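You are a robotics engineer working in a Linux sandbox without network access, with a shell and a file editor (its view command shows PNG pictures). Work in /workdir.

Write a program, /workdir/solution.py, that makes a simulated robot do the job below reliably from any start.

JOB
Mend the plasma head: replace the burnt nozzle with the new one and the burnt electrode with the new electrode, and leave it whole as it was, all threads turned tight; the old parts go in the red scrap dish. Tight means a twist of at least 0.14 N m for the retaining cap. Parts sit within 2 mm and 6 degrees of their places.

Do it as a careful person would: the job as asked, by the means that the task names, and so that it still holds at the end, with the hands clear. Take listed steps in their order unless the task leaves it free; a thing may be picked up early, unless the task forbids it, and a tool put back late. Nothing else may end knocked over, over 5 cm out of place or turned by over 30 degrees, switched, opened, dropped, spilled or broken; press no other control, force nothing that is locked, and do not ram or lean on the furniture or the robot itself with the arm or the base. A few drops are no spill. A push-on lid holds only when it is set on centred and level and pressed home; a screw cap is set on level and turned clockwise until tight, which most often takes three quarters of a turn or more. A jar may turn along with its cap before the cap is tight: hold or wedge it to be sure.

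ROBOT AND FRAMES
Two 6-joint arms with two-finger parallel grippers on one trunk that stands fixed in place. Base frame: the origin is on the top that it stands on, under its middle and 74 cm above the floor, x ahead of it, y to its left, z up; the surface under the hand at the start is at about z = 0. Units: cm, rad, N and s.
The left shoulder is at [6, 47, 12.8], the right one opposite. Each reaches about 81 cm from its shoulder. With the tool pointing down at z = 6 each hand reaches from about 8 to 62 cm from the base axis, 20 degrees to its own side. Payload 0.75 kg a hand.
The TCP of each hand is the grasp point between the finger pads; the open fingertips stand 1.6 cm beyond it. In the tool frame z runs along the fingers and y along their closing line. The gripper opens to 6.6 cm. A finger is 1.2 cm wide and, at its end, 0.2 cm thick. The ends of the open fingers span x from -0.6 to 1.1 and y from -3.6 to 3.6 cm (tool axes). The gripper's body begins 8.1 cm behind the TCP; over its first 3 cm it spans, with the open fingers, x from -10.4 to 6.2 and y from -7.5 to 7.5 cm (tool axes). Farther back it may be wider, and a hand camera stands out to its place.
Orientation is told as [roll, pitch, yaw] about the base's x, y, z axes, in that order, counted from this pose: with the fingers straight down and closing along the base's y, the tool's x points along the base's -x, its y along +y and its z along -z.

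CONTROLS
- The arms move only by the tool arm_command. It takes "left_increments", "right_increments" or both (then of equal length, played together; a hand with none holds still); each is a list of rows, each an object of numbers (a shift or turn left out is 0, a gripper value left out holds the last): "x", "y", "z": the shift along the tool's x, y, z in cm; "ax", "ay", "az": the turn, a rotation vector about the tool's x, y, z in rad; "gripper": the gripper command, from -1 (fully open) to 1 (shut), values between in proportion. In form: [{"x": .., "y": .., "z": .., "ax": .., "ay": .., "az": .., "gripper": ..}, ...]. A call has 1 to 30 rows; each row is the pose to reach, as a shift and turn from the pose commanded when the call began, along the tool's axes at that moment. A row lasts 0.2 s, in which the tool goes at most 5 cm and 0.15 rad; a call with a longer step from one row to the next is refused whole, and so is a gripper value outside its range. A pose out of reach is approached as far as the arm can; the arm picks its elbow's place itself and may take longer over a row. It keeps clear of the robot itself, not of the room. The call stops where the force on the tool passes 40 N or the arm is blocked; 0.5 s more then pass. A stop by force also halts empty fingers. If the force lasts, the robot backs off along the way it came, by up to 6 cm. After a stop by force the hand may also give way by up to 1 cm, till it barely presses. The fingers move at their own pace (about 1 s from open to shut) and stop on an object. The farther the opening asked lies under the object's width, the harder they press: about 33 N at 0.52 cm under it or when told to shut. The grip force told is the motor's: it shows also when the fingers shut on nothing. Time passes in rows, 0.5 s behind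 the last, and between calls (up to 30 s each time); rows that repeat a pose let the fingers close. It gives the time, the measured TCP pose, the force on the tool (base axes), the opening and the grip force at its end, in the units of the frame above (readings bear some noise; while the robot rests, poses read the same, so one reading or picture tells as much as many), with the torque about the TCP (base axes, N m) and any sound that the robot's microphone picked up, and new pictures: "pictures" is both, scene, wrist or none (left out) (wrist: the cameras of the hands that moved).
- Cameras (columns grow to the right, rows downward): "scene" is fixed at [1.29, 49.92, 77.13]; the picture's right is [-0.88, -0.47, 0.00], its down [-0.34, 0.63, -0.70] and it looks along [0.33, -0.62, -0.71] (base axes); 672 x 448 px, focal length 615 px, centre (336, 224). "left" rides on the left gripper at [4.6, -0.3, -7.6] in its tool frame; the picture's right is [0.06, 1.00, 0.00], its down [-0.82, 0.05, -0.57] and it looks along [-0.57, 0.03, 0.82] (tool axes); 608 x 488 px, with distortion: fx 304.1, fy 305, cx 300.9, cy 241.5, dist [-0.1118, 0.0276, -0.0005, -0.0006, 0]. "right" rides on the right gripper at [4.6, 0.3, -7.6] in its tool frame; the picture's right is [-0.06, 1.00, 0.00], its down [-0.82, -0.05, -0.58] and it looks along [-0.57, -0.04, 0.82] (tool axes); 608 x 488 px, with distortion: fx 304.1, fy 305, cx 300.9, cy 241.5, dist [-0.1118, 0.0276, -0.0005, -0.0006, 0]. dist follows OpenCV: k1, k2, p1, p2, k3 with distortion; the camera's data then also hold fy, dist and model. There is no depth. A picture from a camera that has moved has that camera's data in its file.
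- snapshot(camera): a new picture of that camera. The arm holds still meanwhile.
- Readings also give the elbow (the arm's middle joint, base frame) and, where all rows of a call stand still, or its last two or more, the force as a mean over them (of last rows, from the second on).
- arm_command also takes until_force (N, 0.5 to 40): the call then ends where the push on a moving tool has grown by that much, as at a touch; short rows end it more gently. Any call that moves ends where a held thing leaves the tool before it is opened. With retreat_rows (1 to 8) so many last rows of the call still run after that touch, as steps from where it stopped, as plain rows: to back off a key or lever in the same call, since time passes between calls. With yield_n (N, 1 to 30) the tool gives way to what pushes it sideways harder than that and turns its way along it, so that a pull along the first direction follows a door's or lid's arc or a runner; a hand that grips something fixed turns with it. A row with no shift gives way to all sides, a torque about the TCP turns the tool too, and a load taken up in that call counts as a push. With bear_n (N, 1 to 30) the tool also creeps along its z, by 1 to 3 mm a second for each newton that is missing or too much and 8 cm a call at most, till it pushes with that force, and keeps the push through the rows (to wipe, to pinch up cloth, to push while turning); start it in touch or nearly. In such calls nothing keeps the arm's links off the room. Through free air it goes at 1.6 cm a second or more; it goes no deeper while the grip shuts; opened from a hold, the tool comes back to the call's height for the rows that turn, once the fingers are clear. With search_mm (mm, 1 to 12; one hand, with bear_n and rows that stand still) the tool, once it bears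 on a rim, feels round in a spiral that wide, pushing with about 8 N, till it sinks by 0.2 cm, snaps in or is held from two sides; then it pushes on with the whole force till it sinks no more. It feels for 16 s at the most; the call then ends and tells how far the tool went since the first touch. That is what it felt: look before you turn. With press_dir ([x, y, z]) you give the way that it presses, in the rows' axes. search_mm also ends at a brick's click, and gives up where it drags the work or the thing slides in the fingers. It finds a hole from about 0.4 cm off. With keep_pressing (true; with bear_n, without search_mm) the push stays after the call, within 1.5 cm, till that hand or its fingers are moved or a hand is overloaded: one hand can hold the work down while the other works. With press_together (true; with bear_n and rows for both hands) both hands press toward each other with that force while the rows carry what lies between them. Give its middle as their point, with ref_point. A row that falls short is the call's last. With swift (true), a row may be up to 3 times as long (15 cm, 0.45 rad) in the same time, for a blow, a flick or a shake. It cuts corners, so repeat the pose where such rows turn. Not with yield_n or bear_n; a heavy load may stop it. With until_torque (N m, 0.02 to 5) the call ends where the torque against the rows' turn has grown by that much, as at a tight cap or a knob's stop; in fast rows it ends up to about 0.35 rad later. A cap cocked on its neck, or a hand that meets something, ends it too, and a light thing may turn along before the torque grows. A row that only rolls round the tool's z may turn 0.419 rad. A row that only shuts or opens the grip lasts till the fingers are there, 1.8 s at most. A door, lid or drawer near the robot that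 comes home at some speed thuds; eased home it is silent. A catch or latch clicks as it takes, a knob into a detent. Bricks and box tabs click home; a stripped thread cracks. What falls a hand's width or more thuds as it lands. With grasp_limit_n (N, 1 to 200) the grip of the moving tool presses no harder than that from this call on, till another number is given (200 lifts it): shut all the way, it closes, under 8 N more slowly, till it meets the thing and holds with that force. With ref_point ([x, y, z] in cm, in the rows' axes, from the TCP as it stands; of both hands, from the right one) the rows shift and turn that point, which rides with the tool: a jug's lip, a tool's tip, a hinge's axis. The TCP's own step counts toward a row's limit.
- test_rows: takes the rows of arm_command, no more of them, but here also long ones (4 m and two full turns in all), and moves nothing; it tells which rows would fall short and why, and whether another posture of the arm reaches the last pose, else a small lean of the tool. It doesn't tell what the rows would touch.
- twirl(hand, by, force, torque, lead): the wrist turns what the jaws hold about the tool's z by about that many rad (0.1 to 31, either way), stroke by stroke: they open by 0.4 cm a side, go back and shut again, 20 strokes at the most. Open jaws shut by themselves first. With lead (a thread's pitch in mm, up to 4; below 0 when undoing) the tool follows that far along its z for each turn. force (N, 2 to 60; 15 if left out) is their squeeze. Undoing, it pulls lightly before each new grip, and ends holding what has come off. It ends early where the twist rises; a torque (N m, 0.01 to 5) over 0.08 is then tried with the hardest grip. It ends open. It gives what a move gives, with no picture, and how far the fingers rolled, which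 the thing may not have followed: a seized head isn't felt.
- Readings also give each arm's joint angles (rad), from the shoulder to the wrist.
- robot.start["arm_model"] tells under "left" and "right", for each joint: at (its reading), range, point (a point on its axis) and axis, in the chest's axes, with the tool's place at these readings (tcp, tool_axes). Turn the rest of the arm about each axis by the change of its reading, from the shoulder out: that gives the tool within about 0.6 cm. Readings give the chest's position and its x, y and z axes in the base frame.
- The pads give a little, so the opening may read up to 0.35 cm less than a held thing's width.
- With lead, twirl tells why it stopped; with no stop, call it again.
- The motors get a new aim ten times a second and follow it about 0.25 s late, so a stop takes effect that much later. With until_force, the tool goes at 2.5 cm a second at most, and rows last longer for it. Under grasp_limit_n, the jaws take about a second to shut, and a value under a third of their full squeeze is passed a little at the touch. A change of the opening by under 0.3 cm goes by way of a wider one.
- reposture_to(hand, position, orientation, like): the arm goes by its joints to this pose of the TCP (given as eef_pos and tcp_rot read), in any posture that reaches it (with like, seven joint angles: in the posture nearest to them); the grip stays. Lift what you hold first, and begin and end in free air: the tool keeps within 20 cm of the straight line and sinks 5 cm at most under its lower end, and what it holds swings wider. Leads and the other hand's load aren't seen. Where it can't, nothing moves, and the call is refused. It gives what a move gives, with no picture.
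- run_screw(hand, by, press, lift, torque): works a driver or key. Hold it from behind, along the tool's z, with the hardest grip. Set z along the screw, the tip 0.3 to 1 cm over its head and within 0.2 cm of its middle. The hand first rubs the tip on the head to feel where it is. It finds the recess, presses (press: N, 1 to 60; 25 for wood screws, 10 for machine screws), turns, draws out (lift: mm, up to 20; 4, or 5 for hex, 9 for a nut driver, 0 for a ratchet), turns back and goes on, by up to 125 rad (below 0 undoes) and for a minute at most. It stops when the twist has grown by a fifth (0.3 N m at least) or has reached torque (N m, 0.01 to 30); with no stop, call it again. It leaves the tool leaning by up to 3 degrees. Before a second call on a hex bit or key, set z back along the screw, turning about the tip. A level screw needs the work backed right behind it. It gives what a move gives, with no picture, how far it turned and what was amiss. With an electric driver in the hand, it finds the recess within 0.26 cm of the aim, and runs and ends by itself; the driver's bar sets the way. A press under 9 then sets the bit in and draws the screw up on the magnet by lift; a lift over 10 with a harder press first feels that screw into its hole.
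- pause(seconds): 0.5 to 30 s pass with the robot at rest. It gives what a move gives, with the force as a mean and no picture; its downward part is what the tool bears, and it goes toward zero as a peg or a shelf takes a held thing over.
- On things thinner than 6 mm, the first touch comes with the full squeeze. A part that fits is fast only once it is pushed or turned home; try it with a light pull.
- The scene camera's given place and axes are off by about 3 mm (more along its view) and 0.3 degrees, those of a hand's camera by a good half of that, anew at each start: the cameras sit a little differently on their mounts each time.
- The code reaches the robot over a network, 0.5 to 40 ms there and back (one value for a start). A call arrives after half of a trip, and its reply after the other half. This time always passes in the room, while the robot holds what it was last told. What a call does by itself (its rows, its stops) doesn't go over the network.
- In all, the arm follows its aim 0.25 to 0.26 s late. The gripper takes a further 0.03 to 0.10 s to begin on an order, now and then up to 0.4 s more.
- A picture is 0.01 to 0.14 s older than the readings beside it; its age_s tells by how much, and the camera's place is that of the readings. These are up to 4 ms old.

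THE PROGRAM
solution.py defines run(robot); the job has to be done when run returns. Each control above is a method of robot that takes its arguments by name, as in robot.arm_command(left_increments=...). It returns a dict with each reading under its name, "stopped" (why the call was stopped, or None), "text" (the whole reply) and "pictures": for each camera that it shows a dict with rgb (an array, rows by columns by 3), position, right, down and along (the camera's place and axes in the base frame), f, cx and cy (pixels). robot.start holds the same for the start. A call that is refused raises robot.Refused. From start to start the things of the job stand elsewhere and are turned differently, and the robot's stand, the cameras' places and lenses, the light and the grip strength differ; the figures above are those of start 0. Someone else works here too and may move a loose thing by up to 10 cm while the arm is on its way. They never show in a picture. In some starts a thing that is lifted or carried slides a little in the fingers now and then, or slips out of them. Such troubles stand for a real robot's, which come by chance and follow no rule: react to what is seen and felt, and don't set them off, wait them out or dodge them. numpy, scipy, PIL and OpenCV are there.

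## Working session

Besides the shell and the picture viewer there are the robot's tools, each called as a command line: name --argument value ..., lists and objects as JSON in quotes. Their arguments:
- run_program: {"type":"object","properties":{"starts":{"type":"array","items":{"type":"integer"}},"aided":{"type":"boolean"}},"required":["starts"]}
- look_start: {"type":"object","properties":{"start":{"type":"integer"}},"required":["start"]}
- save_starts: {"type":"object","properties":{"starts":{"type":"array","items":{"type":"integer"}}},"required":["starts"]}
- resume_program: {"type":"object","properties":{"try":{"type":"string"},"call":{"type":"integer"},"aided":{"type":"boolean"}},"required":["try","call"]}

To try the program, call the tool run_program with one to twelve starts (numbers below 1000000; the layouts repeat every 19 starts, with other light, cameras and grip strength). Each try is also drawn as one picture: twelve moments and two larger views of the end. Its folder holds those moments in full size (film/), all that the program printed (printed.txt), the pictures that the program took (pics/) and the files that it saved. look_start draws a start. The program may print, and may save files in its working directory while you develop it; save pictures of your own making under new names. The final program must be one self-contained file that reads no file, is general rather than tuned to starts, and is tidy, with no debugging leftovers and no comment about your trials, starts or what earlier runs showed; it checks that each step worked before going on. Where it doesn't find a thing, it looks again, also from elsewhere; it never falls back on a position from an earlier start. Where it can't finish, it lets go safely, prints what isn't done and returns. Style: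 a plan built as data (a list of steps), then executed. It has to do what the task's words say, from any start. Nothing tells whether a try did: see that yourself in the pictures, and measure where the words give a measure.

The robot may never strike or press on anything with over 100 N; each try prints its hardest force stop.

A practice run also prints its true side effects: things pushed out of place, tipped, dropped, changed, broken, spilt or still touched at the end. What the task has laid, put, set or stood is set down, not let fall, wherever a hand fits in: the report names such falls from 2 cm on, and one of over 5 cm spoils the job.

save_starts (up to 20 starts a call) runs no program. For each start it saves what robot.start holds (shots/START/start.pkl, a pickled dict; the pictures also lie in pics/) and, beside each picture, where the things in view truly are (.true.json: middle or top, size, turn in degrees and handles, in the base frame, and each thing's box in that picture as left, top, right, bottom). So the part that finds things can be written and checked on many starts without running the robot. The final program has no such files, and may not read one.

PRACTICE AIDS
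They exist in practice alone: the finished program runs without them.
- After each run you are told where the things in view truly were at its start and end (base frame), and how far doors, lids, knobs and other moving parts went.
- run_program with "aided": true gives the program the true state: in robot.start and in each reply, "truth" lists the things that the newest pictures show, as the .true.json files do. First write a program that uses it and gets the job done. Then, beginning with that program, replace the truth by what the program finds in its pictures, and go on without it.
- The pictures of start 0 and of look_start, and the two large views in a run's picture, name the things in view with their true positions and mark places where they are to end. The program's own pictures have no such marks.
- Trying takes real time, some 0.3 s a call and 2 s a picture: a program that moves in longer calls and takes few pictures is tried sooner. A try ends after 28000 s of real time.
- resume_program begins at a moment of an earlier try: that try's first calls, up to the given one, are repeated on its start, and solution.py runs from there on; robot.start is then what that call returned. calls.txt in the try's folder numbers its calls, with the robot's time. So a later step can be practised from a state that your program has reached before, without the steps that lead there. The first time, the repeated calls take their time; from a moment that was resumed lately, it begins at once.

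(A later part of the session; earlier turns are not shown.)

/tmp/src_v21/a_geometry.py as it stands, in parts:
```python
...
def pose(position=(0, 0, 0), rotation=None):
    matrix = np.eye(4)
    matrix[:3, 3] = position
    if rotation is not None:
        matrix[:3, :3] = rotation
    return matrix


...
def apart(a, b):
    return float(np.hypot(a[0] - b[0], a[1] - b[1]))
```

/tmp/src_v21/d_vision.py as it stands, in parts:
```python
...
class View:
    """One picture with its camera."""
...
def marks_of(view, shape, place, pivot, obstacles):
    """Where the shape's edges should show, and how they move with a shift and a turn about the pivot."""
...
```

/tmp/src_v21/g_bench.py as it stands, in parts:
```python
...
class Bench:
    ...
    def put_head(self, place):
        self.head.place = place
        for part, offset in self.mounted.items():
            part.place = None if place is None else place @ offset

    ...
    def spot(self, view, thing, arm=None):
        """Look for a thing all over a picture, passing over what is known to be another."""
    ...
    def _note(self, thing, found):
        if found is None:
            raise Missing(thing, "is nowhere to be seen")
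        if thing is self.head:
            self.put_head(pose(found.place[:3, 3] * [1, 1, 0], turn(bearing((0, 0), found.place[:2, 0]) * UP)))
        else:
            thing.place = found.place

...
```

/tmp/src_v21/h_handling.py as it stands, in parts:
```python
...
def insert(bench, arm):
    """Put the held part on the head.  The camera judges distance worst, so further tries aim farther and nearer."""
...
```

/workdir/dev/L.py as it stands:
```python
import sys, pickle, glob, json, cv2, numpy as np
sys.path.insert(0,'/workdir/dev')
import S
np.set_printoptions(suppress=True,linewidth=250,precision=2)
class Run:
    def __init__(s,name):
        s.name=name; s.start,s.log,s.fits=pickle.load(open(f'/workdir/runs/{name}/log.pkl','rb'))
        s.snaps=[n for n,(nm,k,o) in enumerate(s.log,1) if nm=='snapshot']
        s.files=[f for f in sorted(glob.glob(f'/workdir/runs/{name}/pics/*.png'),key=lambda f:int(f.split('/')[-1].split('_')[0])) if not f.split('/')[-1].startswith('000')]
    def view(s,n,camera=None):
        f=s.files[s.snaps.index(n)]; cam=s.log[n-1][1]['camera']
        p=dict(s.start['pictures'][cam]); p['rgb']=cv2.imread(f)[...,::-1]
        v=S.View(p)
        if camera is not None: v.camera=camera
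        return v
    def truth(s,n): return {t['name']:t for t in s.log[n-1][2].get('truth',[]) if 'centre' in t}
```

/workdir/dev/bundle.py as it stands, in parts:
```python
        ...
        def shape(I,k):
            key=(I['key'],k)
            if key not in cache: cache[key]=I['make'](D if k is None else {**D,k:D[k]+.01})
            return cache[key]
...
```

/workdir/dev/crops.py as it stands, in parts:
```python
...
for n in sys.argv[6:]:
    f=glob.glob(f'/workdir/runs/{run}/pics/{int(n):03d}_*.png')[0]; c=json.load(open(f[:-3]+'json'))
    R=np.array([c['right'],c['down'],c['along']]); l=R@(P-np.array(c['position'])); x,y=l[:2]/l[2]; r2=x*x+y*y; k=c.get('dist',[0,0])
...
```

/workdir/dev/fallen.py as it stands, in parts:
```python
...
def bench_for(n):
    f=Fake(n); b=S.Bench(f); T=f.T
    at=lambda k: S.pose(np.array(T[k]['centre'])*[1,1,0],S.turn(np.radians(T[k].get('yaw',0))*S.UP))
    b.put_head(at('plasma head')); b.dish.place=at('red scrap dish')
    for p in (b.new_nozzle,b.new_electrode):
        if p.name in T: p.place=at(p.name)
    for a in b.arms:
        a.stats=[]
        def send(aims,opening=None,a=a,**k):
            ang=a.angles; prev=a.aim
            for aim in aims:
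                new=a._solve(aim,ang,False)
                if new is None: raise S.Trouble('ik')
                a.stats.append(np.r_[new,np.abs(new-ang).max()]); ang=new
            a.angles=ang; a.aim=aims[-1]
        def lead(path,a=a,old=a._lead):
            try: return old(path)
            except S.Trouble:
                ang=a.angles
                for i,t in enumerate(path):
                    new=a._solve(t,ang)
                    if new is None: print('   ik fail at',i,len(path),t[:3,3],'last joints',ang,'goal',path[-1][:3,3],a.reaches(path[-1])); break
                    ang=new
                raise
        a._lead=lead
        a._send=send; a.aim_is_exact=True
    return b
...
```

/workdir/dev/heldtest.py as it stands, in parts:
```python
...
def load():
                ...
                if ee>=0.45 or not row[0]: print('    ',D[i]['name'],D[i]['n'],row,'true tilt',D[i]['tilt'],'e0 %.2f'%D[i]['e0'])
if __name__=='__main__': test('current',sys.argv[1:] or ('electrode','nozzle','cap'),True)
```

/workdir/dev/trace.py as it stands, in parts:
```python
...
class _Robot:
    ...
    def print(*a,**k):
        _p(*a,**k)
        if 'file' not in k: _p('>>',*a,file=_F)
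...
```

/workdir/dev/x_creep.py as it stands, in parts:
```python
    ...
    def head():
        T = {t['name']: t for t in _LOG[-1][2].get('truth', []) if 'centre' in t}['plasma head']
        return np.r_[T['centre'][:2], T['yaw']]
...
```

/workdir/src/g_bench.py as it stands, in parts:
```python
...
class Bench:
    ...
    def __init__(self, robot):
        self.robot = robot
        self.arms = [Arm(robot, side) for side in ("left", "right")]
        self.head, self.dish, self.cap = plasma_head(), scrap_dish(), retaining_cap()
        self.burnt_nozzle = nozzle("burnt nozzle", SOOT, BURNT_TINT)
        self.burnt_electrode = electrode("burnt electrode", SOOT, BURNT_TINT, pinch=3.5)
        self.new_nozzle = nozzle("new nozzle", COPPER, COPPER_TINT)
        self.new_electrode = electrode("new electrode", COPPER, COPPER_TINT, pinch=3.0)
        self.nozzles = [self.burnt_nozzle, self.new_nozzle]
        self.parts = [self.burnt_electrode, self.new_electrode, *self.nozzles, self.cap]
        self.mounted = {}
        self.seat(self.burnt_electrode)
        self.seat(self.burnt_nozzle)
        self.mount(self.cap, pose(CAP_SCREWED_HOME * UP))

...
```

View /workdir/view/a.png

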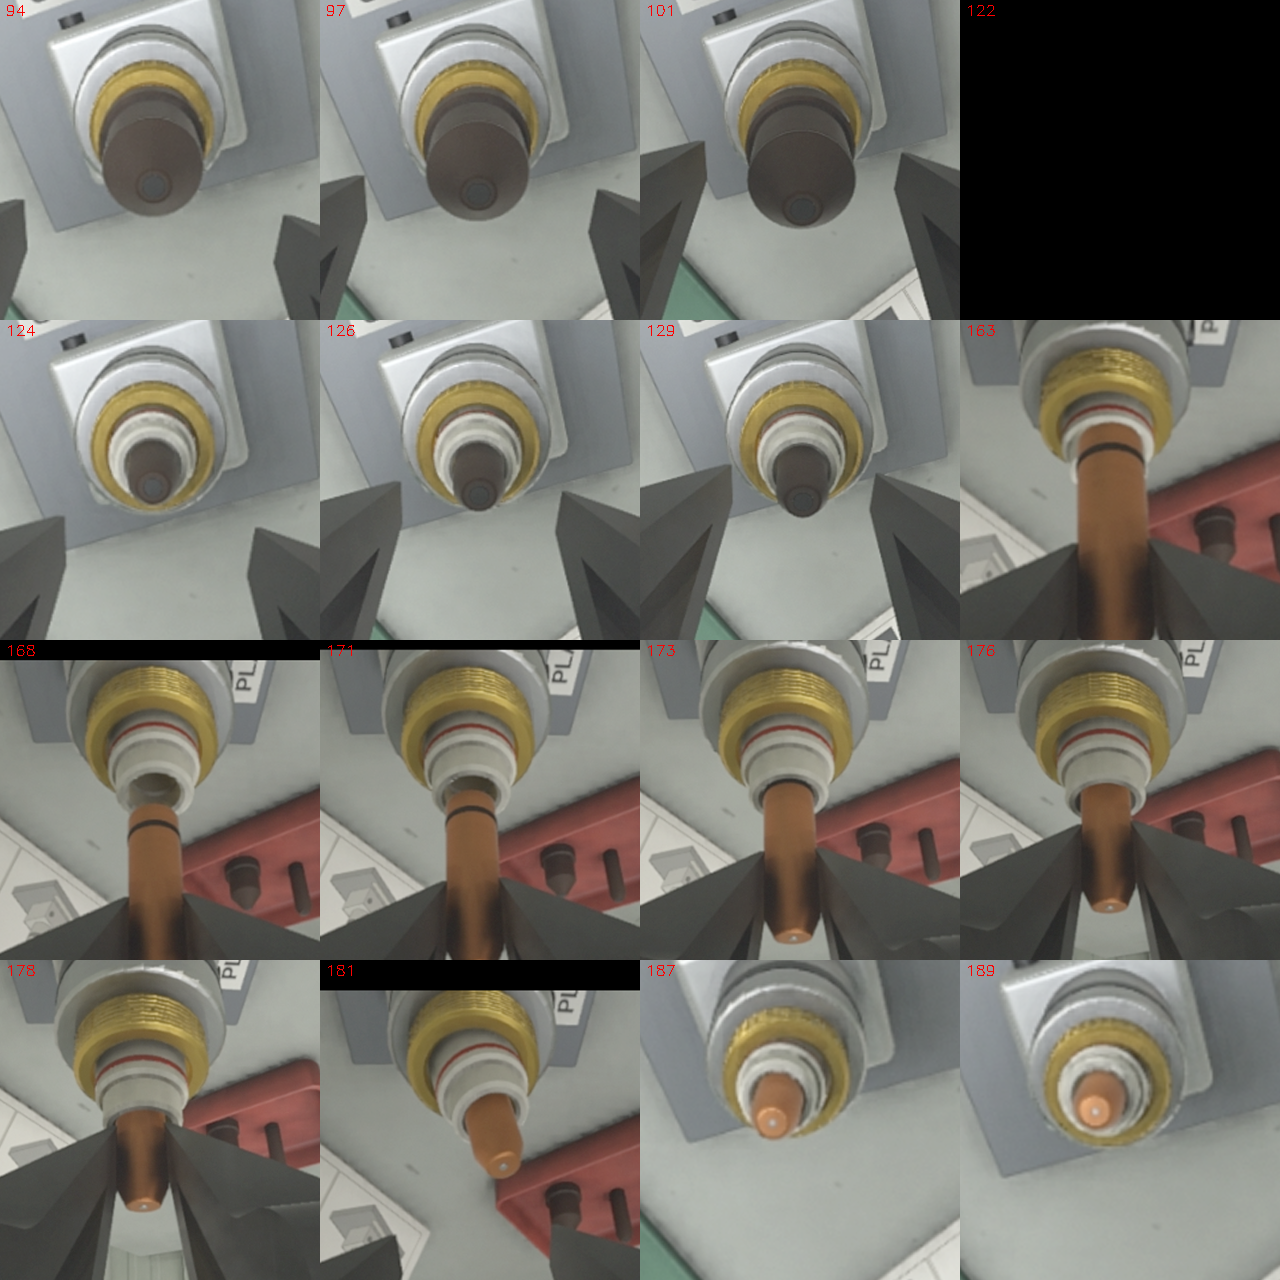

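```bash
cd /workdir && ls runs/037_start3012/pics/*.png | sed 's/.*\///' | tr '\n' ' '; cat > dev/full.py <<'E'
# full.py run name name ... : whole pictures side by side
import sys, glob, cv2, numpy as np
run=sys.argv[1]; tiles=[]
for n in sys.argv[2:]:
    f=glob.glob(f'/workdir/runs/{run}/pics/{int(n):03d}_*.png')[0]; im=cv2.imread(f); t=np.zeros((488,672,3),np.uint8); t[:im.shape[0],:im.shape[1]]=im
    cv2.putText(t,n,(5,20),0,.6,(0,0,255),2); tiles.append(t)
if len(tiles)%2 and len(tiles)>1: tiles.append(0*tiles[0])
cv2.imwrite('/workdir/view/b.png',np.vstack([np.hstack(tiles[i:i+2]) for i in range(0,len(tiles),2)]))
E
cat dev/x_resume.py; cat dev/S.py | head; cat dev/trace.py
```

```text
000_left.png 000_right.png 000_scene.png 006_left.png 007_right.png 008_scene.png 011_right.png 013_right.png 015_right.png 020_right.png 028_right.png 037_right.png 045_right.png 054_right.png 057_scene.png 060_right.png 062_right.png 064_right.png 082_right.png 086_left.png 088_left.png 091_left.png 093_left.png 101_left.png 105_scene.png 107_left.png 111_scene.png 113_left.png 117_scene.png 119_left.png 123_scene.png 125_left.png 129_scene.png 131_left.png 135_scene.png 137_left.png 141_scene.png 143_left.png 146_scene.png 148_left.png 151_scene.png 161_left.png 

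# ---- experiment: resume 032_start65 after the slip (call 105)
_Bench=Bench
def Bench(robot):
    now=robot.start; robot.start=_pk.load(open('/workdir/runs/032_start65/log.pkl','rb'))[0]
    b=_Bench(robot)
    for a in b.arms: a.aim=a._take(now)
    for p in (b.cap,b.burnt_nozzle,b.burnt_electrode): b.mount(p,None)
    b.put_head(pose((37.9,-2.5,0),turn(np.radians(-96)*UP))); b.dish.place=pose((28.5,21.2,0),turn(np.radians(-100)*UP))
    b.cap.place=pose((38.7,-17.5,0)); b.burnt_nozzle.place=pose((30.7,18.9,.4)); b.new_nozzle.place=pose((25.7,-31.2,.5)); b.new_electrode.place=pose((26.6,-17.8,.5))
    b.burnt_electrode.place=pose((30,25,0)); b.burnt_electrode.was_dropped=True
    return b
def _go(bench):
    look_at_head(bench,bench.arms[0]); bench.trace(bench.burnt_electrode)
def _plan(bench):
    return [Step('find',_go),Step('scrap',scrap,(bench.burnt_electrode,-1.5)),Step('clear',clear_hands)]
import glob as _g
exec(''.join(open(f).read() for f in sorted(_g.glob('/workdir/src/*.py'))))


# ---- dev tracing (not part of the final program)
import pickle as _pk, sys as _sys, time as _time, traceback as _tb, os as _os
_run, _fit, _plan = run, fit, make_plan
_LOG=[]; _F=None; _ST={'truth':{},'clock':0,'n':0}
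np.set_printoptions(suppress=True,linewidth=250,precision=2)
def _changed(n,t):
    v=(t['centre'],t['tilt'],t.get('turn') if n.startswith('plasma') else 0); old=_ST.get(n); _ST[n]=v; return v!=old
def _w(*a): print(*a,file=_F); _F.flush()
def _who(depth=2,n=4):
    f=_sys._getframe(depth); out=[]
    while f and len(out)<n:
        if f.f_code.co_name not in('_send','<lambda>','run','_run','call','<listcomp>','act'): out.append(f.f_code.co_name)
        f=f.f_back
    return '<'.join(out)
class _Robot:
    def __init__(s,r): s._r=r; s.start=r.start; s.Refused=r.Refused
    def __getattr__(s,name):
        def call(**k):
            o=getattr(s._r,name)(**k); _ST['n']+=1
            _LOG.append((name,k,{a:b for a,b in o.items() if a!='pictures'}))
            _ST['clock']=o.get('clock',_ST['clock'])
            if name=='arm_command':
                h='left' if 'left_increments' in k else 'right'
                extra=[l for l in o['text'].split('\n') if not l.startswith(('clock','left','right','chest'))]
                _w('%3d t%.0f %s n%d'%(_ST['n'],o['clock'],h[0],len(k[h+'_increments'])),_who(),np.array(o[h+'_eef_pos']),'F',o[h+'_wrist_force'],'Tz',o[h+'_ft_torque'][2],'w',o[h+'_gripper_width'],*extra)
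            elif name=='snapshot':
                _ST['truth']={t['name']:t for t in o.get('truth',[]) if 'centre' in t}
                _w('%3d snapshot'%_ST['n'],k['camera'],' '.join('%s%s/%s'%(''.join(x[0] for x in n.split()),t['centre'],t['tilt']) for n,t in _ST['truth'].items() if n.startswith(('new','burnt','ret','swirl','plasma')) and _changed(n,t)).replace(', ',','))
            return o
        return call
def fit(shape,guess,sights,pivot,spread,span=0,frame=np.eye(3)):
    r=_fit(shape,guess,sights,pivot,spread,span,frame); who=_who(2,3).replace('_fit_bare_head<','')
    if 'search' not in who and ('fitted' not in who or 'see_mounted' in who or 'rough' in who):
        _w('      fit',who,'%.2f/%d'%(r.share,r.count),'at',r.place[:3,3],'tilt %.1f'%np.degrees(tilt_of(r.place)),'moved',carry(r.place@inverse(guess),pivot)-pivot)
        v,ob=sights[0]; _ST.setdefault('fits',[]).append((_ST['n'],who,marks_of(v,shape,r.place,pivot,ob).pixels.astype(np.float32),r.place,v.camera))
    return r
_see_held=Bench.see_held
def _sh(self,arm,view):
    t=_time.process_time(); g0=arm.grip; ok=_see_held(self,arm,view); part=arm.held; ob=self.obstacles(part,arm)
    m=marks_of(view,part.shape,part.place,part.position,ob); off,w=edge_offsets(view,m,1) if len(m.pixels) else (np.zeros(1),np.zeros(1))
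    tr=_ST['truth'].get(part.name); th=_ST['truth'].get('plasma head'); c=carry(part.place,part.shape.height/2*UP)
    _w('      held',ok,'%.2f/%d'%(np.mean((abs(off)<1)&(w>.15)),len(off)),'foot-head',part.position-self.head.position,'tilt %.1f'%np.degrees(tilt_of(part.place)),'slid',inverse(arm.grip)[:3,:3]@(PINCH-arm.grip[:3,3]),
       *(('ERR',c-self.head.position-np.array(tr['centre'])+np.array(th['centre'])*[1,1,0],tr['tilt']) if tr and th else ()),'%.1fs'%(_time.process_time()-t))
    _ST.setdefault('fits',[]).append((_ST['n'],'see_held<'+_who(2,1),m.pixels.astype(np.float32),part.place,view.camera,arm.tool,g0,arm.opening,self.head.place))
    return ok
Bench.see_held=_sh
_see_mounted=Bench.see_mounted
def _sm(self,arm,part,view,**k):
    ok=_see_mounted(self,arm,part,view,**k); o=self.mounted.get(part); who=_who(2,2)
    _w('      mounted' if who.startswith('sight') else '   seated',part.name,ok,o[:3,3],'tilt %.1f'%np.degrees(tilt_of(o)),who); return ok
Bench.see_mounted=_sm
_spot=Bench.spot
def _sp(self,view,thing,arm=None):
    t=_time.process_time(); r=_spot(self,view,thing,arm); tr=_ST['truth'].get(thing.name)
    if len(thing.rests)==25 or r is None:
        _w('      spot',thing.name,*(('%.2f/%d'%(r.share,r.count),'middle',carry(r.place,getattr(thing.shape,'height',0)/2*UP),'axis',r.place[:3,2]) if r else ('none',)),'TRUE',tr and (tr['centre'],tr['tilt'],tr.get('yaw')),'%.1fs'%(_time.process_time()-t))
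    if r: _ST.setdefault('fits',[]).append((_ST['n'],'spot',marks_of(view,thing.shape,r.place,r.place[:3,3],self.obstacles(thing,arm)).pixels.astype(np.float32),r.place,view.camera))
    return r
Bench.spot=_sp
def make_plan(bench):
    _ST['bench']=bench
    def wrap(step):
        def act(*a):
            _w('==',step.what); return step.action(*a)
        return step._replace(action=act)
    return [wrap(s) for s in _plan(bench)]
def run(robot):
    global _F, print
    _F=open('trace.txt','w'); _p=print
    def print(*a,**k):
        _p(*a,**k)
        if 'file' not in k: _p('>>',*a,file=_F)
    t=_time.time()
    try: _run(_Robot(robot))
    except Exception: _w(_tb.format_exc()); print(_tb.format_exc()[-700:])
    finally:
        _Robot(robot).snapshot(camera='scene')
        _pk.dump((robot.start,_LOG,_ST.get('fits')),open('log.pkl','wb')); _w('wall',_time.time()-t,'cpu',_time.process_time())
```

```bash
cd /workdir && python3 dev/full.py 037_start3012 8 101 105 107
```

```text
(no output)
```

View /workdir/view/b.png

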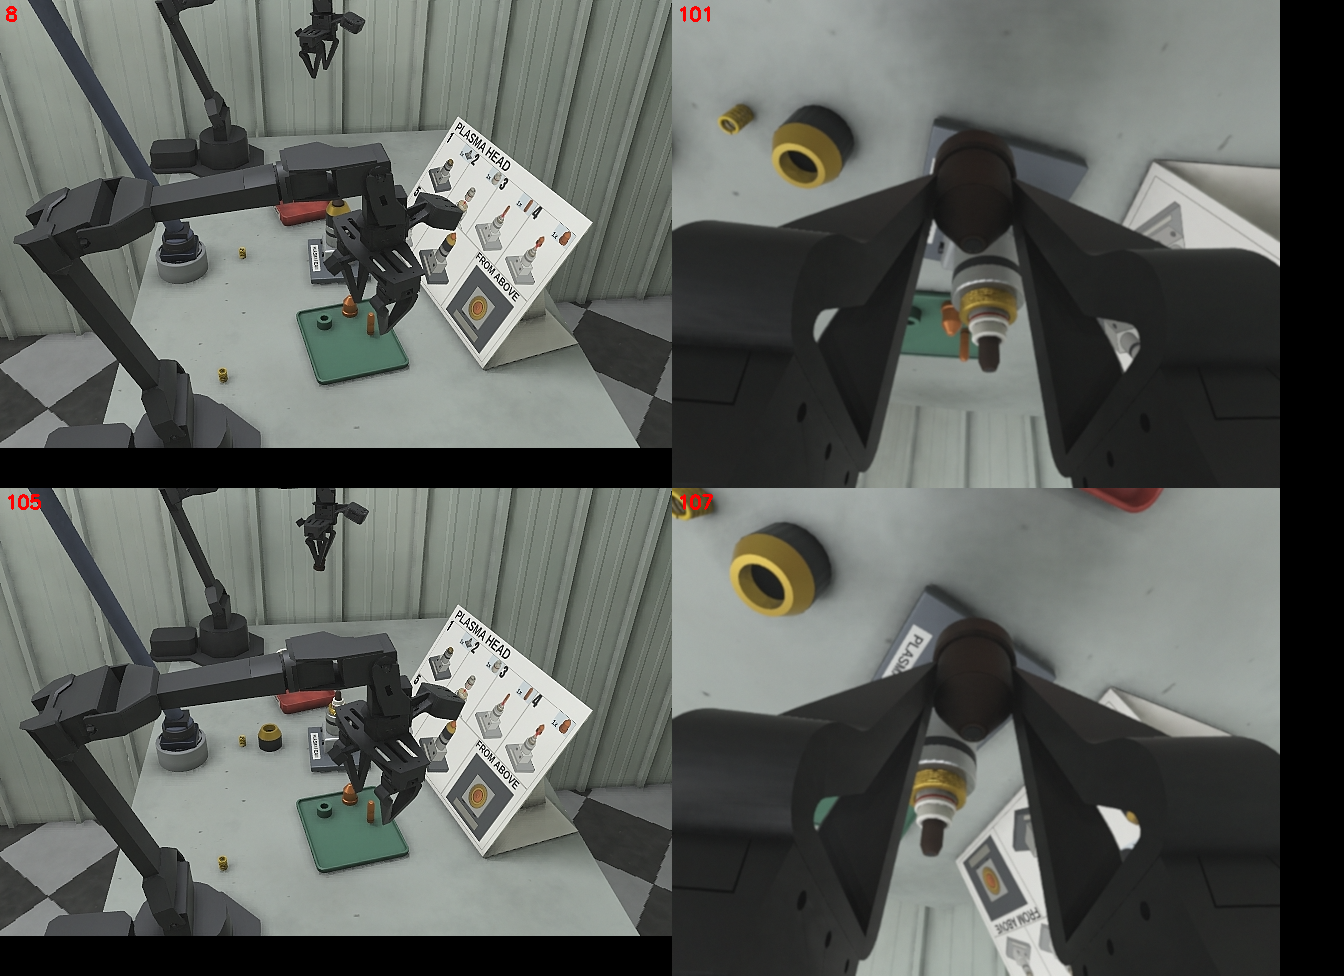

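```bash
cd /workdir && cat > dev/scenefits.py <<'E'
# scene fits of the survey in all runs, against the layouts' truth
import sys; sys.path.insert(0,'/workdir/dev')
from L import *
import os, multiprocessing as mp
def pic(f):
    c=json.load(open(f[:-3]+'json')); c['rgb']=cv2.imread(f)[...,::-1]; return c
TRUE={}
for n in range(19):
    for d in sorted(glob.glob(f'/workdir/shots/{n}/pics/*.true.json')):
        t=json.load(open(d)); t=t if isinstance(t,list) else t.get('things',t)
        for x in t:
            if 'centre' in x or 'middle' in x: TRUE.setdefault(n,{}).setdefault(x['name'],x.get('centre',x.get('middle')))
class B(S.Bench):
    def __init__(s):
        old=S.Arm; S.Arm=lambda *a:None
        try: super().__init__(None)
        finally: S.Arm=old
def one(d):
    n=int(d.split('start')[-1]); f=sorted(glob.glob(d+'/pics/*_scene.png'))[1]; v=S.View(pic(f)); b=B(); out=[]
    for th,name in ((b.head,'plasma head'),(b.dish,'red scrap dish'),(b.new_nozzle,'new nozzle'),(b.new_electrode,'new electrode')):
        if th is not b.head and b.head.place is None: b.put_head(S.pose(np.array(TRUE[n%19]['plasma head'])*[1,1,0]))
        if th is not b.dish and th is not b.head and b.dish.place is None: b.dish.place=S.pose(np.array(TRUE[n%19]['red scrap dish'])*[1,1,0])
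        r=b.spot(v,th); t=TRUE[n%19].get(name)
        if r: b._note(th,r)
        out.append('%s %s'%(name.split()[-1][:4],'%.2f/%3d e%4.1f%s'%(r.share,r.count,S.apart(r.place[:3,3],t) if t else -1,'!' if t and S.apart(r.place[:3,3],t)>2.5 else ' ') if r else 'none          '))
    return '%2d %5d '%(n%19,n)+' | '.join(out)+' cam %s'%v.camera[:3,3].round()
if __name__=='__main__':
    ds={d.split('start')[-1]:d for d in sorted(glob.glob('/workdir/runs/0[23]*_start*')) if len(glob.glob(d+'/pics/*_scene.png'))>1 and os.path.exists(d+'/pics/008_scene.png')}
    with mp.Pool(6) as p: print('\n'.join(sorted(p.map(one,ds.values()))))
E
ls shots | head -30; ls shots/0/pics; head -c 400 shots/0/pics/000_scene.true.json; nproc; python3 dev/scenefits.py
```

```text
0
1
10
11
12
13
14
15
16
17
18
2
3
4
5
6
7
8
9
000_left.json
000_left.png
000_left.true.json
000_right.json
000_right.png
000_right.true.json
000_scene.json
000_scene.png
000_scene.true.json
{"time_s": 0.0, "things": [{"name": "plasma head", "centre": [30.6, -2.8, 5.6], "size": [14.0, 12.0, 11.2], "yaw": -59.0, "tilt": 0, "foot_top_z": [0.0, 11.2], "box": [289, 254, 370, 333]}, {"name": "new electrode", "centre": [34.3, -27.9, 2.8], "size": [1.3, 1.3, 4.6], "yaw": -148.0, "tilt": 0, "foot_top_z": [0.5, 5.1], "box": [373, 172, 381, 194]}, {"name": "new nozzle", "centre": [20.1, -20.7, 2multiprocessing.pool.RemoteTraceback: 
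"""
Traceback (most recent call last):
  File "/workdir/dev/scenefits.py", line 23, in one
    r=b.spot(v,th); t=TRUE[n%19].get(name)
  File "<string>", line 1122, in spot
  File "<string>", line 1075, in loose_parts
  File "<string>", line 1071, in holder
  File "<string>", line 1071, in <genexpr>
AttributeError: 'NoneType' object has no attribute 'held'
"""

The above exception was the direct cause of the following exception:

Traceback (most recent call last):
  File "/workdir/dev/scenefits.py", line 29, in <module>
    with mp.Pool(6) as p: print('\n'.join(sorted(p.map(one,ds.values()))))
                                                 ~~~~~^^^^^^^^^^^^^^^^^
AttributeError: 'NoneType' object has no attribute 'held'
```

```bash
cd /workdir && sed -i 's/        finally: S.Arm=old/        finally: S.Arm=old; s.arms=[]/' dev/scenefits.py && OMP_NUM_THREADS=1 python3 dev/scenefits.py
```

```text
 0    38 head 0.94/570 e 0.4  | dish 0.77/120 e 0.3  | nozz 0.68/115 e 0.4  | elec 0.92/146 e 0.3  cam [ -7. -12.  93.]
 0    57 head 0.87/460 e 1.6  | dish 0.72/113 e 1.4  | nozz 0.71/124 e 0.7  | elec none           cam [-46. -80.  67.]
 0    76 head 0.93/565 e 0.4  | dish 0.77/120 e 0.1  | nozz 0.89/149 e 0.2  | elec 0.92/145 e 0.4  cam [-6. -9. 94.]
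 0  1007 head 0.89/514 e 1.0  | dish 0.75/117 e 1.1  | nozz 0.74/122 e 0.7  | elec 0.78/121 e28.9! cam [-18. -66. 105.]
 0  3002 head 0.93/510 e 1.5  | dish 0.77/120 e 1.4  | nozz 0.64/115 e 0.7  | elec 0.50/ 77 e31.2! cam [-42. -66.  88.]
 1    39 head 0.86/453 e 1.4  | dish 0.71/110 e 0.5  | nozz 0.96/166 e 0.4  | elec 0.93/140 e 0.6  cam [-32.  55.  63.]
 1    58 head 0.88/535 e 0.5  | dish 0.76/121 e 0.6  | nozz 0.84/140 e 0.6  | elec 0.79/126 e 0.6  cam [-21.   9. 134.]
 1    77 head 0.95/524 e 1.1  | dish 0.47/ 74 e 0.4  | nozz none           | elec 0.82/127 e 0.8  cam [ -35. -108.  122.]
 1  1008 head 0.88/500 e 0.9  | dish 0.69/107 e 0.4  | nozz 0.90/148 e 0.4  | elec 0.92/143 e 0.4  cam [-28. -63. 109.]
 1  3003 head 0.87/473 e 0.9  | dish 0.60/ 94 e 1.2  | nozz 0.81/134 e 0.8  | elec 0.90/140 e 0.8  cam [-20. -48.  74.]
 2    40 head 0.83/415 e 2.2  | dish 0.84/131 e 2.3  | nozz none           | elec 0.95/143 e 1.4  cam [-25. -66.  48.]
 2    59 head 0.88/465 e 0.6  | dish 0.65/101 e 0.5  | nozz 0.91/159 e 0.2  | elec 0.92/142 e 0.5  cam [-43. -43.  63.]
 2  1009 head 0.85/512 e 0.5  | dish none           | nozz 0.76/136 e 0.4  | elec 0.77/118 e 0.3  cam [10. 62. 90.]
 2  3004 head 0.89/474 e 1.1  | dish 0.65/101 e 1.2  | nozz 0.90/157 e 0.8  | elec 0.92/142 e 0.5  cam [-43. -41.  65.]
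 3    41 head 0.94/514 e 1.0  | dish 0.64/100 e 1.4  | nozz 0.65/115 e 1.4  | elec none           cam [ -64. -138.  152.]
 3    60 head 0.88/522 e 0.4  | dish 0.90/143 e 0.4  | nozz 0.79/154 e 0.4  | elec 0.76/111 e 0.8  cam [  6.   9. 107.]
 3  1010 head 0.84/498 e 0.2  | dish 0.79/124 e 0.1  | nozz 0.93/156 e 0.1  | elec 0.92/135 e 0.2  cam [ -8. -10. 102.]
 3  3005 head 0.96/525 e 0.7  | dish none           | nozz 0.93/167 e 0.6  | elec 0.92/139 e 0.9  cam [-26.  57.  76.]
 4    42 head 0.88/524 e 0.7  | dish 0.47/ 73 e 0.8  | nozz 0.93/170 e 0.9  | elec 0.92/142 e 0.8  cam [11. 54. 82.]
 4    61 head 0.91/528 e 0.5  | dish 0.92/143 e 0.4  | nozz 0.94/154 e 0.3  | elec 0.92/143 e 0.4  cam [-27. -78. 137.]
 4  1011 head 0.87/511 e 0.5  | dish 0.89/141 e 0.5  | nozz 0.73/138 e 0.4  | elec 0.92/135 e 0.2  cam [13.  7. 98.]
 4  3006 head 0.84/433 e 0.8  | dish 0.81/126 e 0.5  | nozz 0.86/158 e 0.2  | elec 0.92/140 e 0.8  cam [-22. -41.  59.]
 5    24 head 0.91/503 e 0.9  | dish 0.76/119 e 0.7  | nozz none           | elec 0.90/138 e 0.5  cam [-33. -68.  95.]
 5    43 head 0.83/450 e 0.2  | dish 0.75/117 e 0.2  | nozz 0.86/155 e 0.2  | elec 0.94/145 e 0.2  cam [-25. -46.  66.]
 5    62 head 0.83/445 e 0.2  | dish 0.73/114 e 0.4  | nozz 0.89/158 e 0.4  | elec 0.92/143 e 0.3  cam [-26. -50.  61.]
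 5  1012 head 0.92/537 e 0.3  | dish 0.94/146 e 0.3  | nozz 0.76/133 e 0.2  | elec none           cam [  9. -18.  98.]
 5  3007 head 0.93/517 e 0.8  | dish 0.70/109 e 0.4  | nozz none           | elec 0.89/138 e 0.5  cam [-48. -94. 122.]
 6    44 head 0.90/530 e 0.4  | dish 0.95/140 e 0.6  | nozz 0.95/156 e 0.3  | elec 0.80/117 e 0.1  cam [  3.   6. 102.]
 6    63 head 0.85/457 e 0.7  | dish 0.88/138 e 0.3  | nozz 0.65/113 e 1.0  | elec 0.84/128 e 0.2  cam [-28.  43.  69.]
 6  2001 head 0.88/536 e 1.3  | dish 0.89/142 e 1.1  | nozz 0.82/135 e 1.2  | elec 0.80/117 e 1.4  cam [-14.  -7. 135.]
 6  3008 head 0.85/460 e 1.5  | dish 0.87/136 e 0.9  | nozz 0.74/129 e 0.8  | elec 0.90/137 e 0.8  cam [-25.  45.  69.]
 7    26 head 0.80/429 e 1.3  | dish 0.80/125 e 1.2  | nozz 0.78/139 e 1.2  | elec 0.92/141 e 1.4  cam [-16. -47.  60.]
 7    45 head 0.86/455 e 0.6  | dish 0.82/128 e 1.2  | nozz 0.79/135 e 1.0  | elec 0.92/138 e 1.2  cam [-18. -56.  36.]
 7    64 head 0.86/439 e 1.3  | dish 0.79/124 e 0.9  | nozz none           | elec none           cam [-25. -74.  82.]
 7  2002 head 0.81/479 e 0.3  | dish 0.94/139 e 0.1  | nozz 0.77/129 e 0.1  | elec 0.92/135 e 0.2  cam [11.  9. 99.]
 7  3009 head 0.85/510 e 0.9  | dish 0.93/137 e 0.9  | nozz 0.81/134 e 0.9  | elec 0.92/147 e 1.0  cam [ 5.  8. 97.]
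 8    46 head none           | dish none           | nozz 0.77/143 e 0.6  | elec 0.93/142 e 1.0  cam [ 19. -73.  60.]
 8    65 head 0.91/548 e 0.6  | dish 0.92/143 e 0.5  | nozz 0.76/129 e 0.5  | elec 0.92/135 e 0.7  cam [  1. -19.  96.]
 8  2003 head 0.93/513 e 1.3  | dish 1.00/159 e 0.5  | nozz 0.89/156 e 1.1  | elec 0.92/139 e 1.4  cam [ 13. -79.  45.]
 8  3010 head 0.65/353 e 2.4  | dish none           | nozz 0.96/167 e 2.4  | elec none           cam [ -38. -169.  125.]
 9    47 head 0.86/463 e 1.5  | dish 0.92/143 e 1.5  | nozz 0.86/153 e 1.4  | elec 0.96/148 e 1.3  cam [-23. -50.  63.]
 9    66 head 0.81/482 e 0.4  | dish 0.87/138 e 0.2  | nozz 0.89/149 e 0.6  | elec 0.92/135 e 0.5  cam [ 11.   1. 100.]
 9  2004 head 0.87/479 e 1.4  | dish 0.95/148 e 0.9  | nozz 0.90/161 e 1.4  | elec 0.92/143 e 1.1  cam [-21. -48.  67.]
 9  3011 head 0.84/454 e 0.5  | dish 0.89/142 e 0.4  | nozz none           | elec none           cam [-16. -54.  65.]
10    48 head 0.76/425 e 0.1  | dish 0.79/123 e 0.4  | nozz 0.96/174 e 0.4  | elec 0.92/142 e 0.4  cam [  -6. -117.  121.]
10    67 head 0.89/494 e 1.0  | dish 0.76/118 e 0.2  | nozz 0.95/167 e 0.9  | elec 0.93/139 e 0.9  cam [-12.  48.  74.]
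10  2005 head 0.89/478 e 1.2  | dish 0.74/116 e 0.4  | nozz 0.94/164 e 1.3  | elec 0.93/142 e 1.4  cam [-23.  45.  67.]
10  3012 head 0.58/315 e 0.1  | dish 0.48/ 55 e 8.4! | nozz 0.77/135 e 0.4  | elec 0.92/141 e 0.3  cam [  22. -104.   77.]
11    49 head 0.87/491 e 0.3  | dish 0.78/122 e 0.7  | nozz 0.93/166 e 0.6  | elec 0.93/141 e 0.3  cam [-9. 43. 77.]
11    68 head 0.84/457 e 1.0  | dish 0.69/107 e 1.3  | nozz 0.47/ 84 e 1.5  | elec 0.91/139 e 1.3  cam [ -80. -132.  137.]
11  2006 head 0.95/514 e 2.1  | dish 0.74/115 e 1.9  | nozz 0.90/160 e 1.1  | elec none           cam [-62. -91. 109.]
12    31 head 0.81/458 e 1.3  | dish 0.85/133 e 2.4  | nozz 0.95/158 e 2.0  | elec 0.95/144 e 1.6  cam [  9. -74.  34.]
12    50 head 0.91/482 e 0.9  | dish 0.78/124 e 0.3  | nozz 0.95/169 e 0.5  | elec 0.93/140 e 1.6  cam [-20.  50.  58.]
12    69 head 0.93/546 e 0.2  | dish 0.86/137 e 0.1  | nozz 0.75/132 e 0.1  | elec 0.92/135 e 0.2  cam [ 6. -7. 95.]
12  2007 head 0.89/517 e 0.8  | dish 0.93/148 e 0.6  | nozz 0.95/156 e 0.5  | elec 0.92/144 e 0.7  cam [-21. -53. 108.]
13    32 head 0.92/519 e 0.4  | dish 0.56/ 87 e 0.7  | nozz 0.72/131 e 1.2  | elec none           cam [ -63. -112.  160.]
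13    51 head 0.91/499 e 0.2  | dish 0.83/130 e 0.4  | nozz none           | elec 0.93/143 e 0.2  cam [ -34. -103.  110.]
13    70 head 0.89/481 e 1.4  | dish 0.80/125 e 1.2  | nozz 0.94/164 e 1.0  | elec 0.92/139 e 1.5  cam [-24. -48.  44.]
13  1001 head 0.87/524 e 0.5  | dish 0.87/139 e 0.6  | nozz 0.73/130 e 0.6  | elec 0.92/147 e 0.7  cam [ 6.  8. 97.]
13  2008 head 0.83/488 e 1.2  | dish 0.94/147 e 1.3  | nozz 0.90/174 e 1.4  | elec 0.92/135 e 1.1  cam [ -4.  -7. 129.]
14    52 head 0.86/520 e 0.5  | dish 0.88/140 e 0.6  | nozz 0.76/125 e 0.5  | elec 0.78/115 e 0.5  cam [ -3.  13. 102.]
14    71 head 0.88/450 e 1.9  | dish 0.79/124 e 1.4  | nozz 0.72/128 e 0.5  | elec 0.89/136 e 1.0  cam [-34. -46.  65.]
14  1002 head 0.95/531 e 1.6  | dish 0.60/ 94 e 1.4  | nozz none           | elec 0.90/139 e 1.3  cam [-41. -95. 131.]
14  2009 head 0.93/526 e 0.9  | dish 0.63/ 99 e 0.7  | nozz none           | elec 0.90/140 e 0.6  cam [-46. -84. 138.]
15    53 head 0.78/415 e 1.7  | dish 0.64/ 93 e 1.3  | nozz 0.70/123 e 1.0  | elec 0.86/132 e 1.3  cam [-26. -48.  63.]
15    72 head 0.86/460 e 1.4  | dish 0.74/108 e 1.1  | nozz 0.72/126 e 0.6  | elec 0.86/130 e 1.1  cam [-70. -92. 103.]
15  1003 head 0.83/460 e 0.1  | dish 0.55/ 86 e 0.5  | nozz 0.72/128 e 1.0  | elec 0.88/136 e 0.4  cam [-44. -56.  94.]
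15  2010 head 0.85/453 e 1.1  | dish 0.60/ 93 e 0.7  | nozz 0.95/167 e 0.8  | elec 0.92/141 e 0.7  cam [-31. -43.  59.]
16    73 head 0.86/461 e 0.9  | dish none           | nozz 0.93/166 e 0.6  | elec 0.92/138 e 1.7  cam [-25.  57.  61.]
16  1004 head 0.83/491 e 0.7  | dish 0.75/119 e 0.9  | nozz 0.90/154 e 0.9  | elec 0.92/135 e 0.6  cam [-17.  -5. 128.]
17    55 head 0.91/503 e 1.5  | dish 0.79/124 e 1.8  | nozz 0.88/141 e 1.6  | elec 0.79/122 e 1.3  cam [-22. -44.  80.]
17    74 head 0.87/500 e 1.0  | dish 0.75/119 e 0.4  | nozz 0.92/163 e 1.2  | elec 0.74/115 e 1.0  cam [-18.  38.  85.]
17  1005 head 0.88/488 e 0.5  | dish 0.76/118 e 0.9  | nozz none           | elec 0.92/142 e 0.7  cam [-43. -67.  98.]
17  2012 head 0.89/500 e 1.0  | dish 0.77/120 e 0.3  | nozz 0.94/165 e 1.8  | elec 0.90/140 e 0.9  cam [-18.  47.  79.]
18    56 head 0.94/547 e 0.8  | dish 0.75/117 e 0.6  | nozz 0.73/131 e 0.6  | elec 0.92/142 e 0.9  cam [-12.  43.  89.]
18    75 head 0.88/516 e 1.3  | dish 0.62/ 97 e 1.0  | nozz 0.78/141 e 1.3  | elec 0.92/143 e 1.8  cam [-15.  62. 121.]
18  1006 head 0.89/487 e 2.1  | dish 0.80/125 e 2.2  | nozz 0.93/172 e 1.2  | elec 0.92/142 e 1.8  cam [-21. -50.  73.]
18  3001 head 0.88/473 e 0.8  | dish 0.55/ 86 e 1.6  | nozz 0.92/163 e 1.2  | elec none           cam [ -80. -137.  141.]
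```

```bash
cd /workdir && cat > /tmp/t7.py <<'E'
import sys; sys.path.insert(0,'/workdir/dev')
from scenefits import *
tiles=[]
for d in ('037_start3002',sorted(glob.glob('/workdir/runs/*_start1007'))[-1].split('/')[-1]):
    v=S.View(pic(f'/workdir/runs/{d}/pics/008_scene.png')); b=B(); im=cv2.imread(f'/workdir/runs/{d}/pics/008_scene.png')
    for th in (b.head,b.dish,b.new_nozzle,b.new_electrode):
        r=b.spot(v,th); b._note(th,r); print(th.name,r.place[:3,3])
    for p in S.marks_of(v,th.shape,r.place,r.place[:3,3],()).pixels[::3]: im[int(p[1]),int(p[0])]=(0,255,0)
    tiles.append(im)
cv2.imwrite('/workdir/view/b.png',np.hstack(tiles))
E
python3 /tmp/t7.py; ls runs/037_start3008/pics/*.png | sed 's/.*\///' | tr '\n' ' '
```

```text
plasma head [31.84 -2.   -0.26]
scrap dish [31.14 20.53 -0.23]
new nozzle [ 20.8  -20.44  -0.01]
new electrode [49.8  -0.85 -0.03]
plasma head [30.7  -1.82 -0.23]
scrap dish [29.94 20.68 -0.19]
new nozzle [ 19.91 -20.04  -0.01]
new electrode [46.4  -1.68 -0.11]
000_left.png 000_right.png 000_scene.png 006_left.png 007_right.png 008_scene.png 011_left.png 013_left.png 015_left.png 019_left.png 026_left.png 034_left.png 042_left.png 052_left.png 055_scene.png 057_left.png 060_left.png 065_left.png 083_left.png 086_left.png 088_left.png 091_left.png 102_left.png 104_left.png 112_left.png 115_left.png 117_left.png 120_left.png 130_left.png 133_left.png 139_left.png 142_left.png 144_left.png 146_left.png 153_left.png 155_left.png 160_left.png 162_left.png 165_left.png 167_left.png 169_left.png 171_left.png 174_left.png 176_left.png 178_left.png 180_left.png 183_left.png 187_right.png 191_right.png 193_right.png 196_right.png 207_right.png 213_right.png 218_right.png 222_right.png 224_right.png 226_right.png 230_right.png 234_scene.png 236_left.png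 238_left.png 241_left.png 243_left.png 245_left.png 251_left.png 254_left.png 256_left.png 258_left.png 260_left.png 262_left.png 265_left.png 268_left.png 270_left.png 272_left.png 275_left.png 283_left.png 293_left.png 301_left.png 308_left.png 319_left.png 
```

View /workdir/view/b.png

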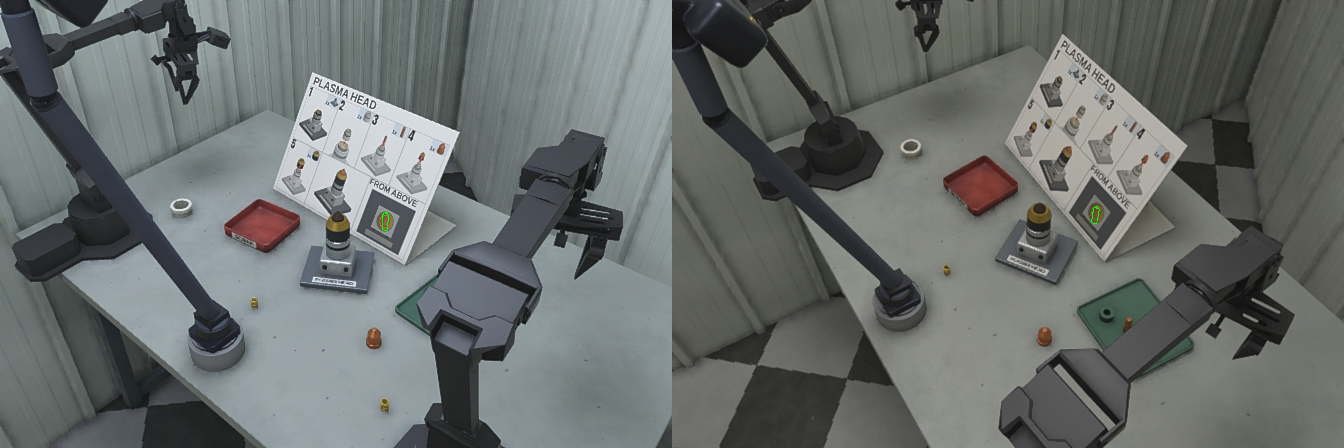

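```bash
cd /workdir && python3 dev/full.py 037_start3008 218 226 230 236
```

```text
(no output)
```

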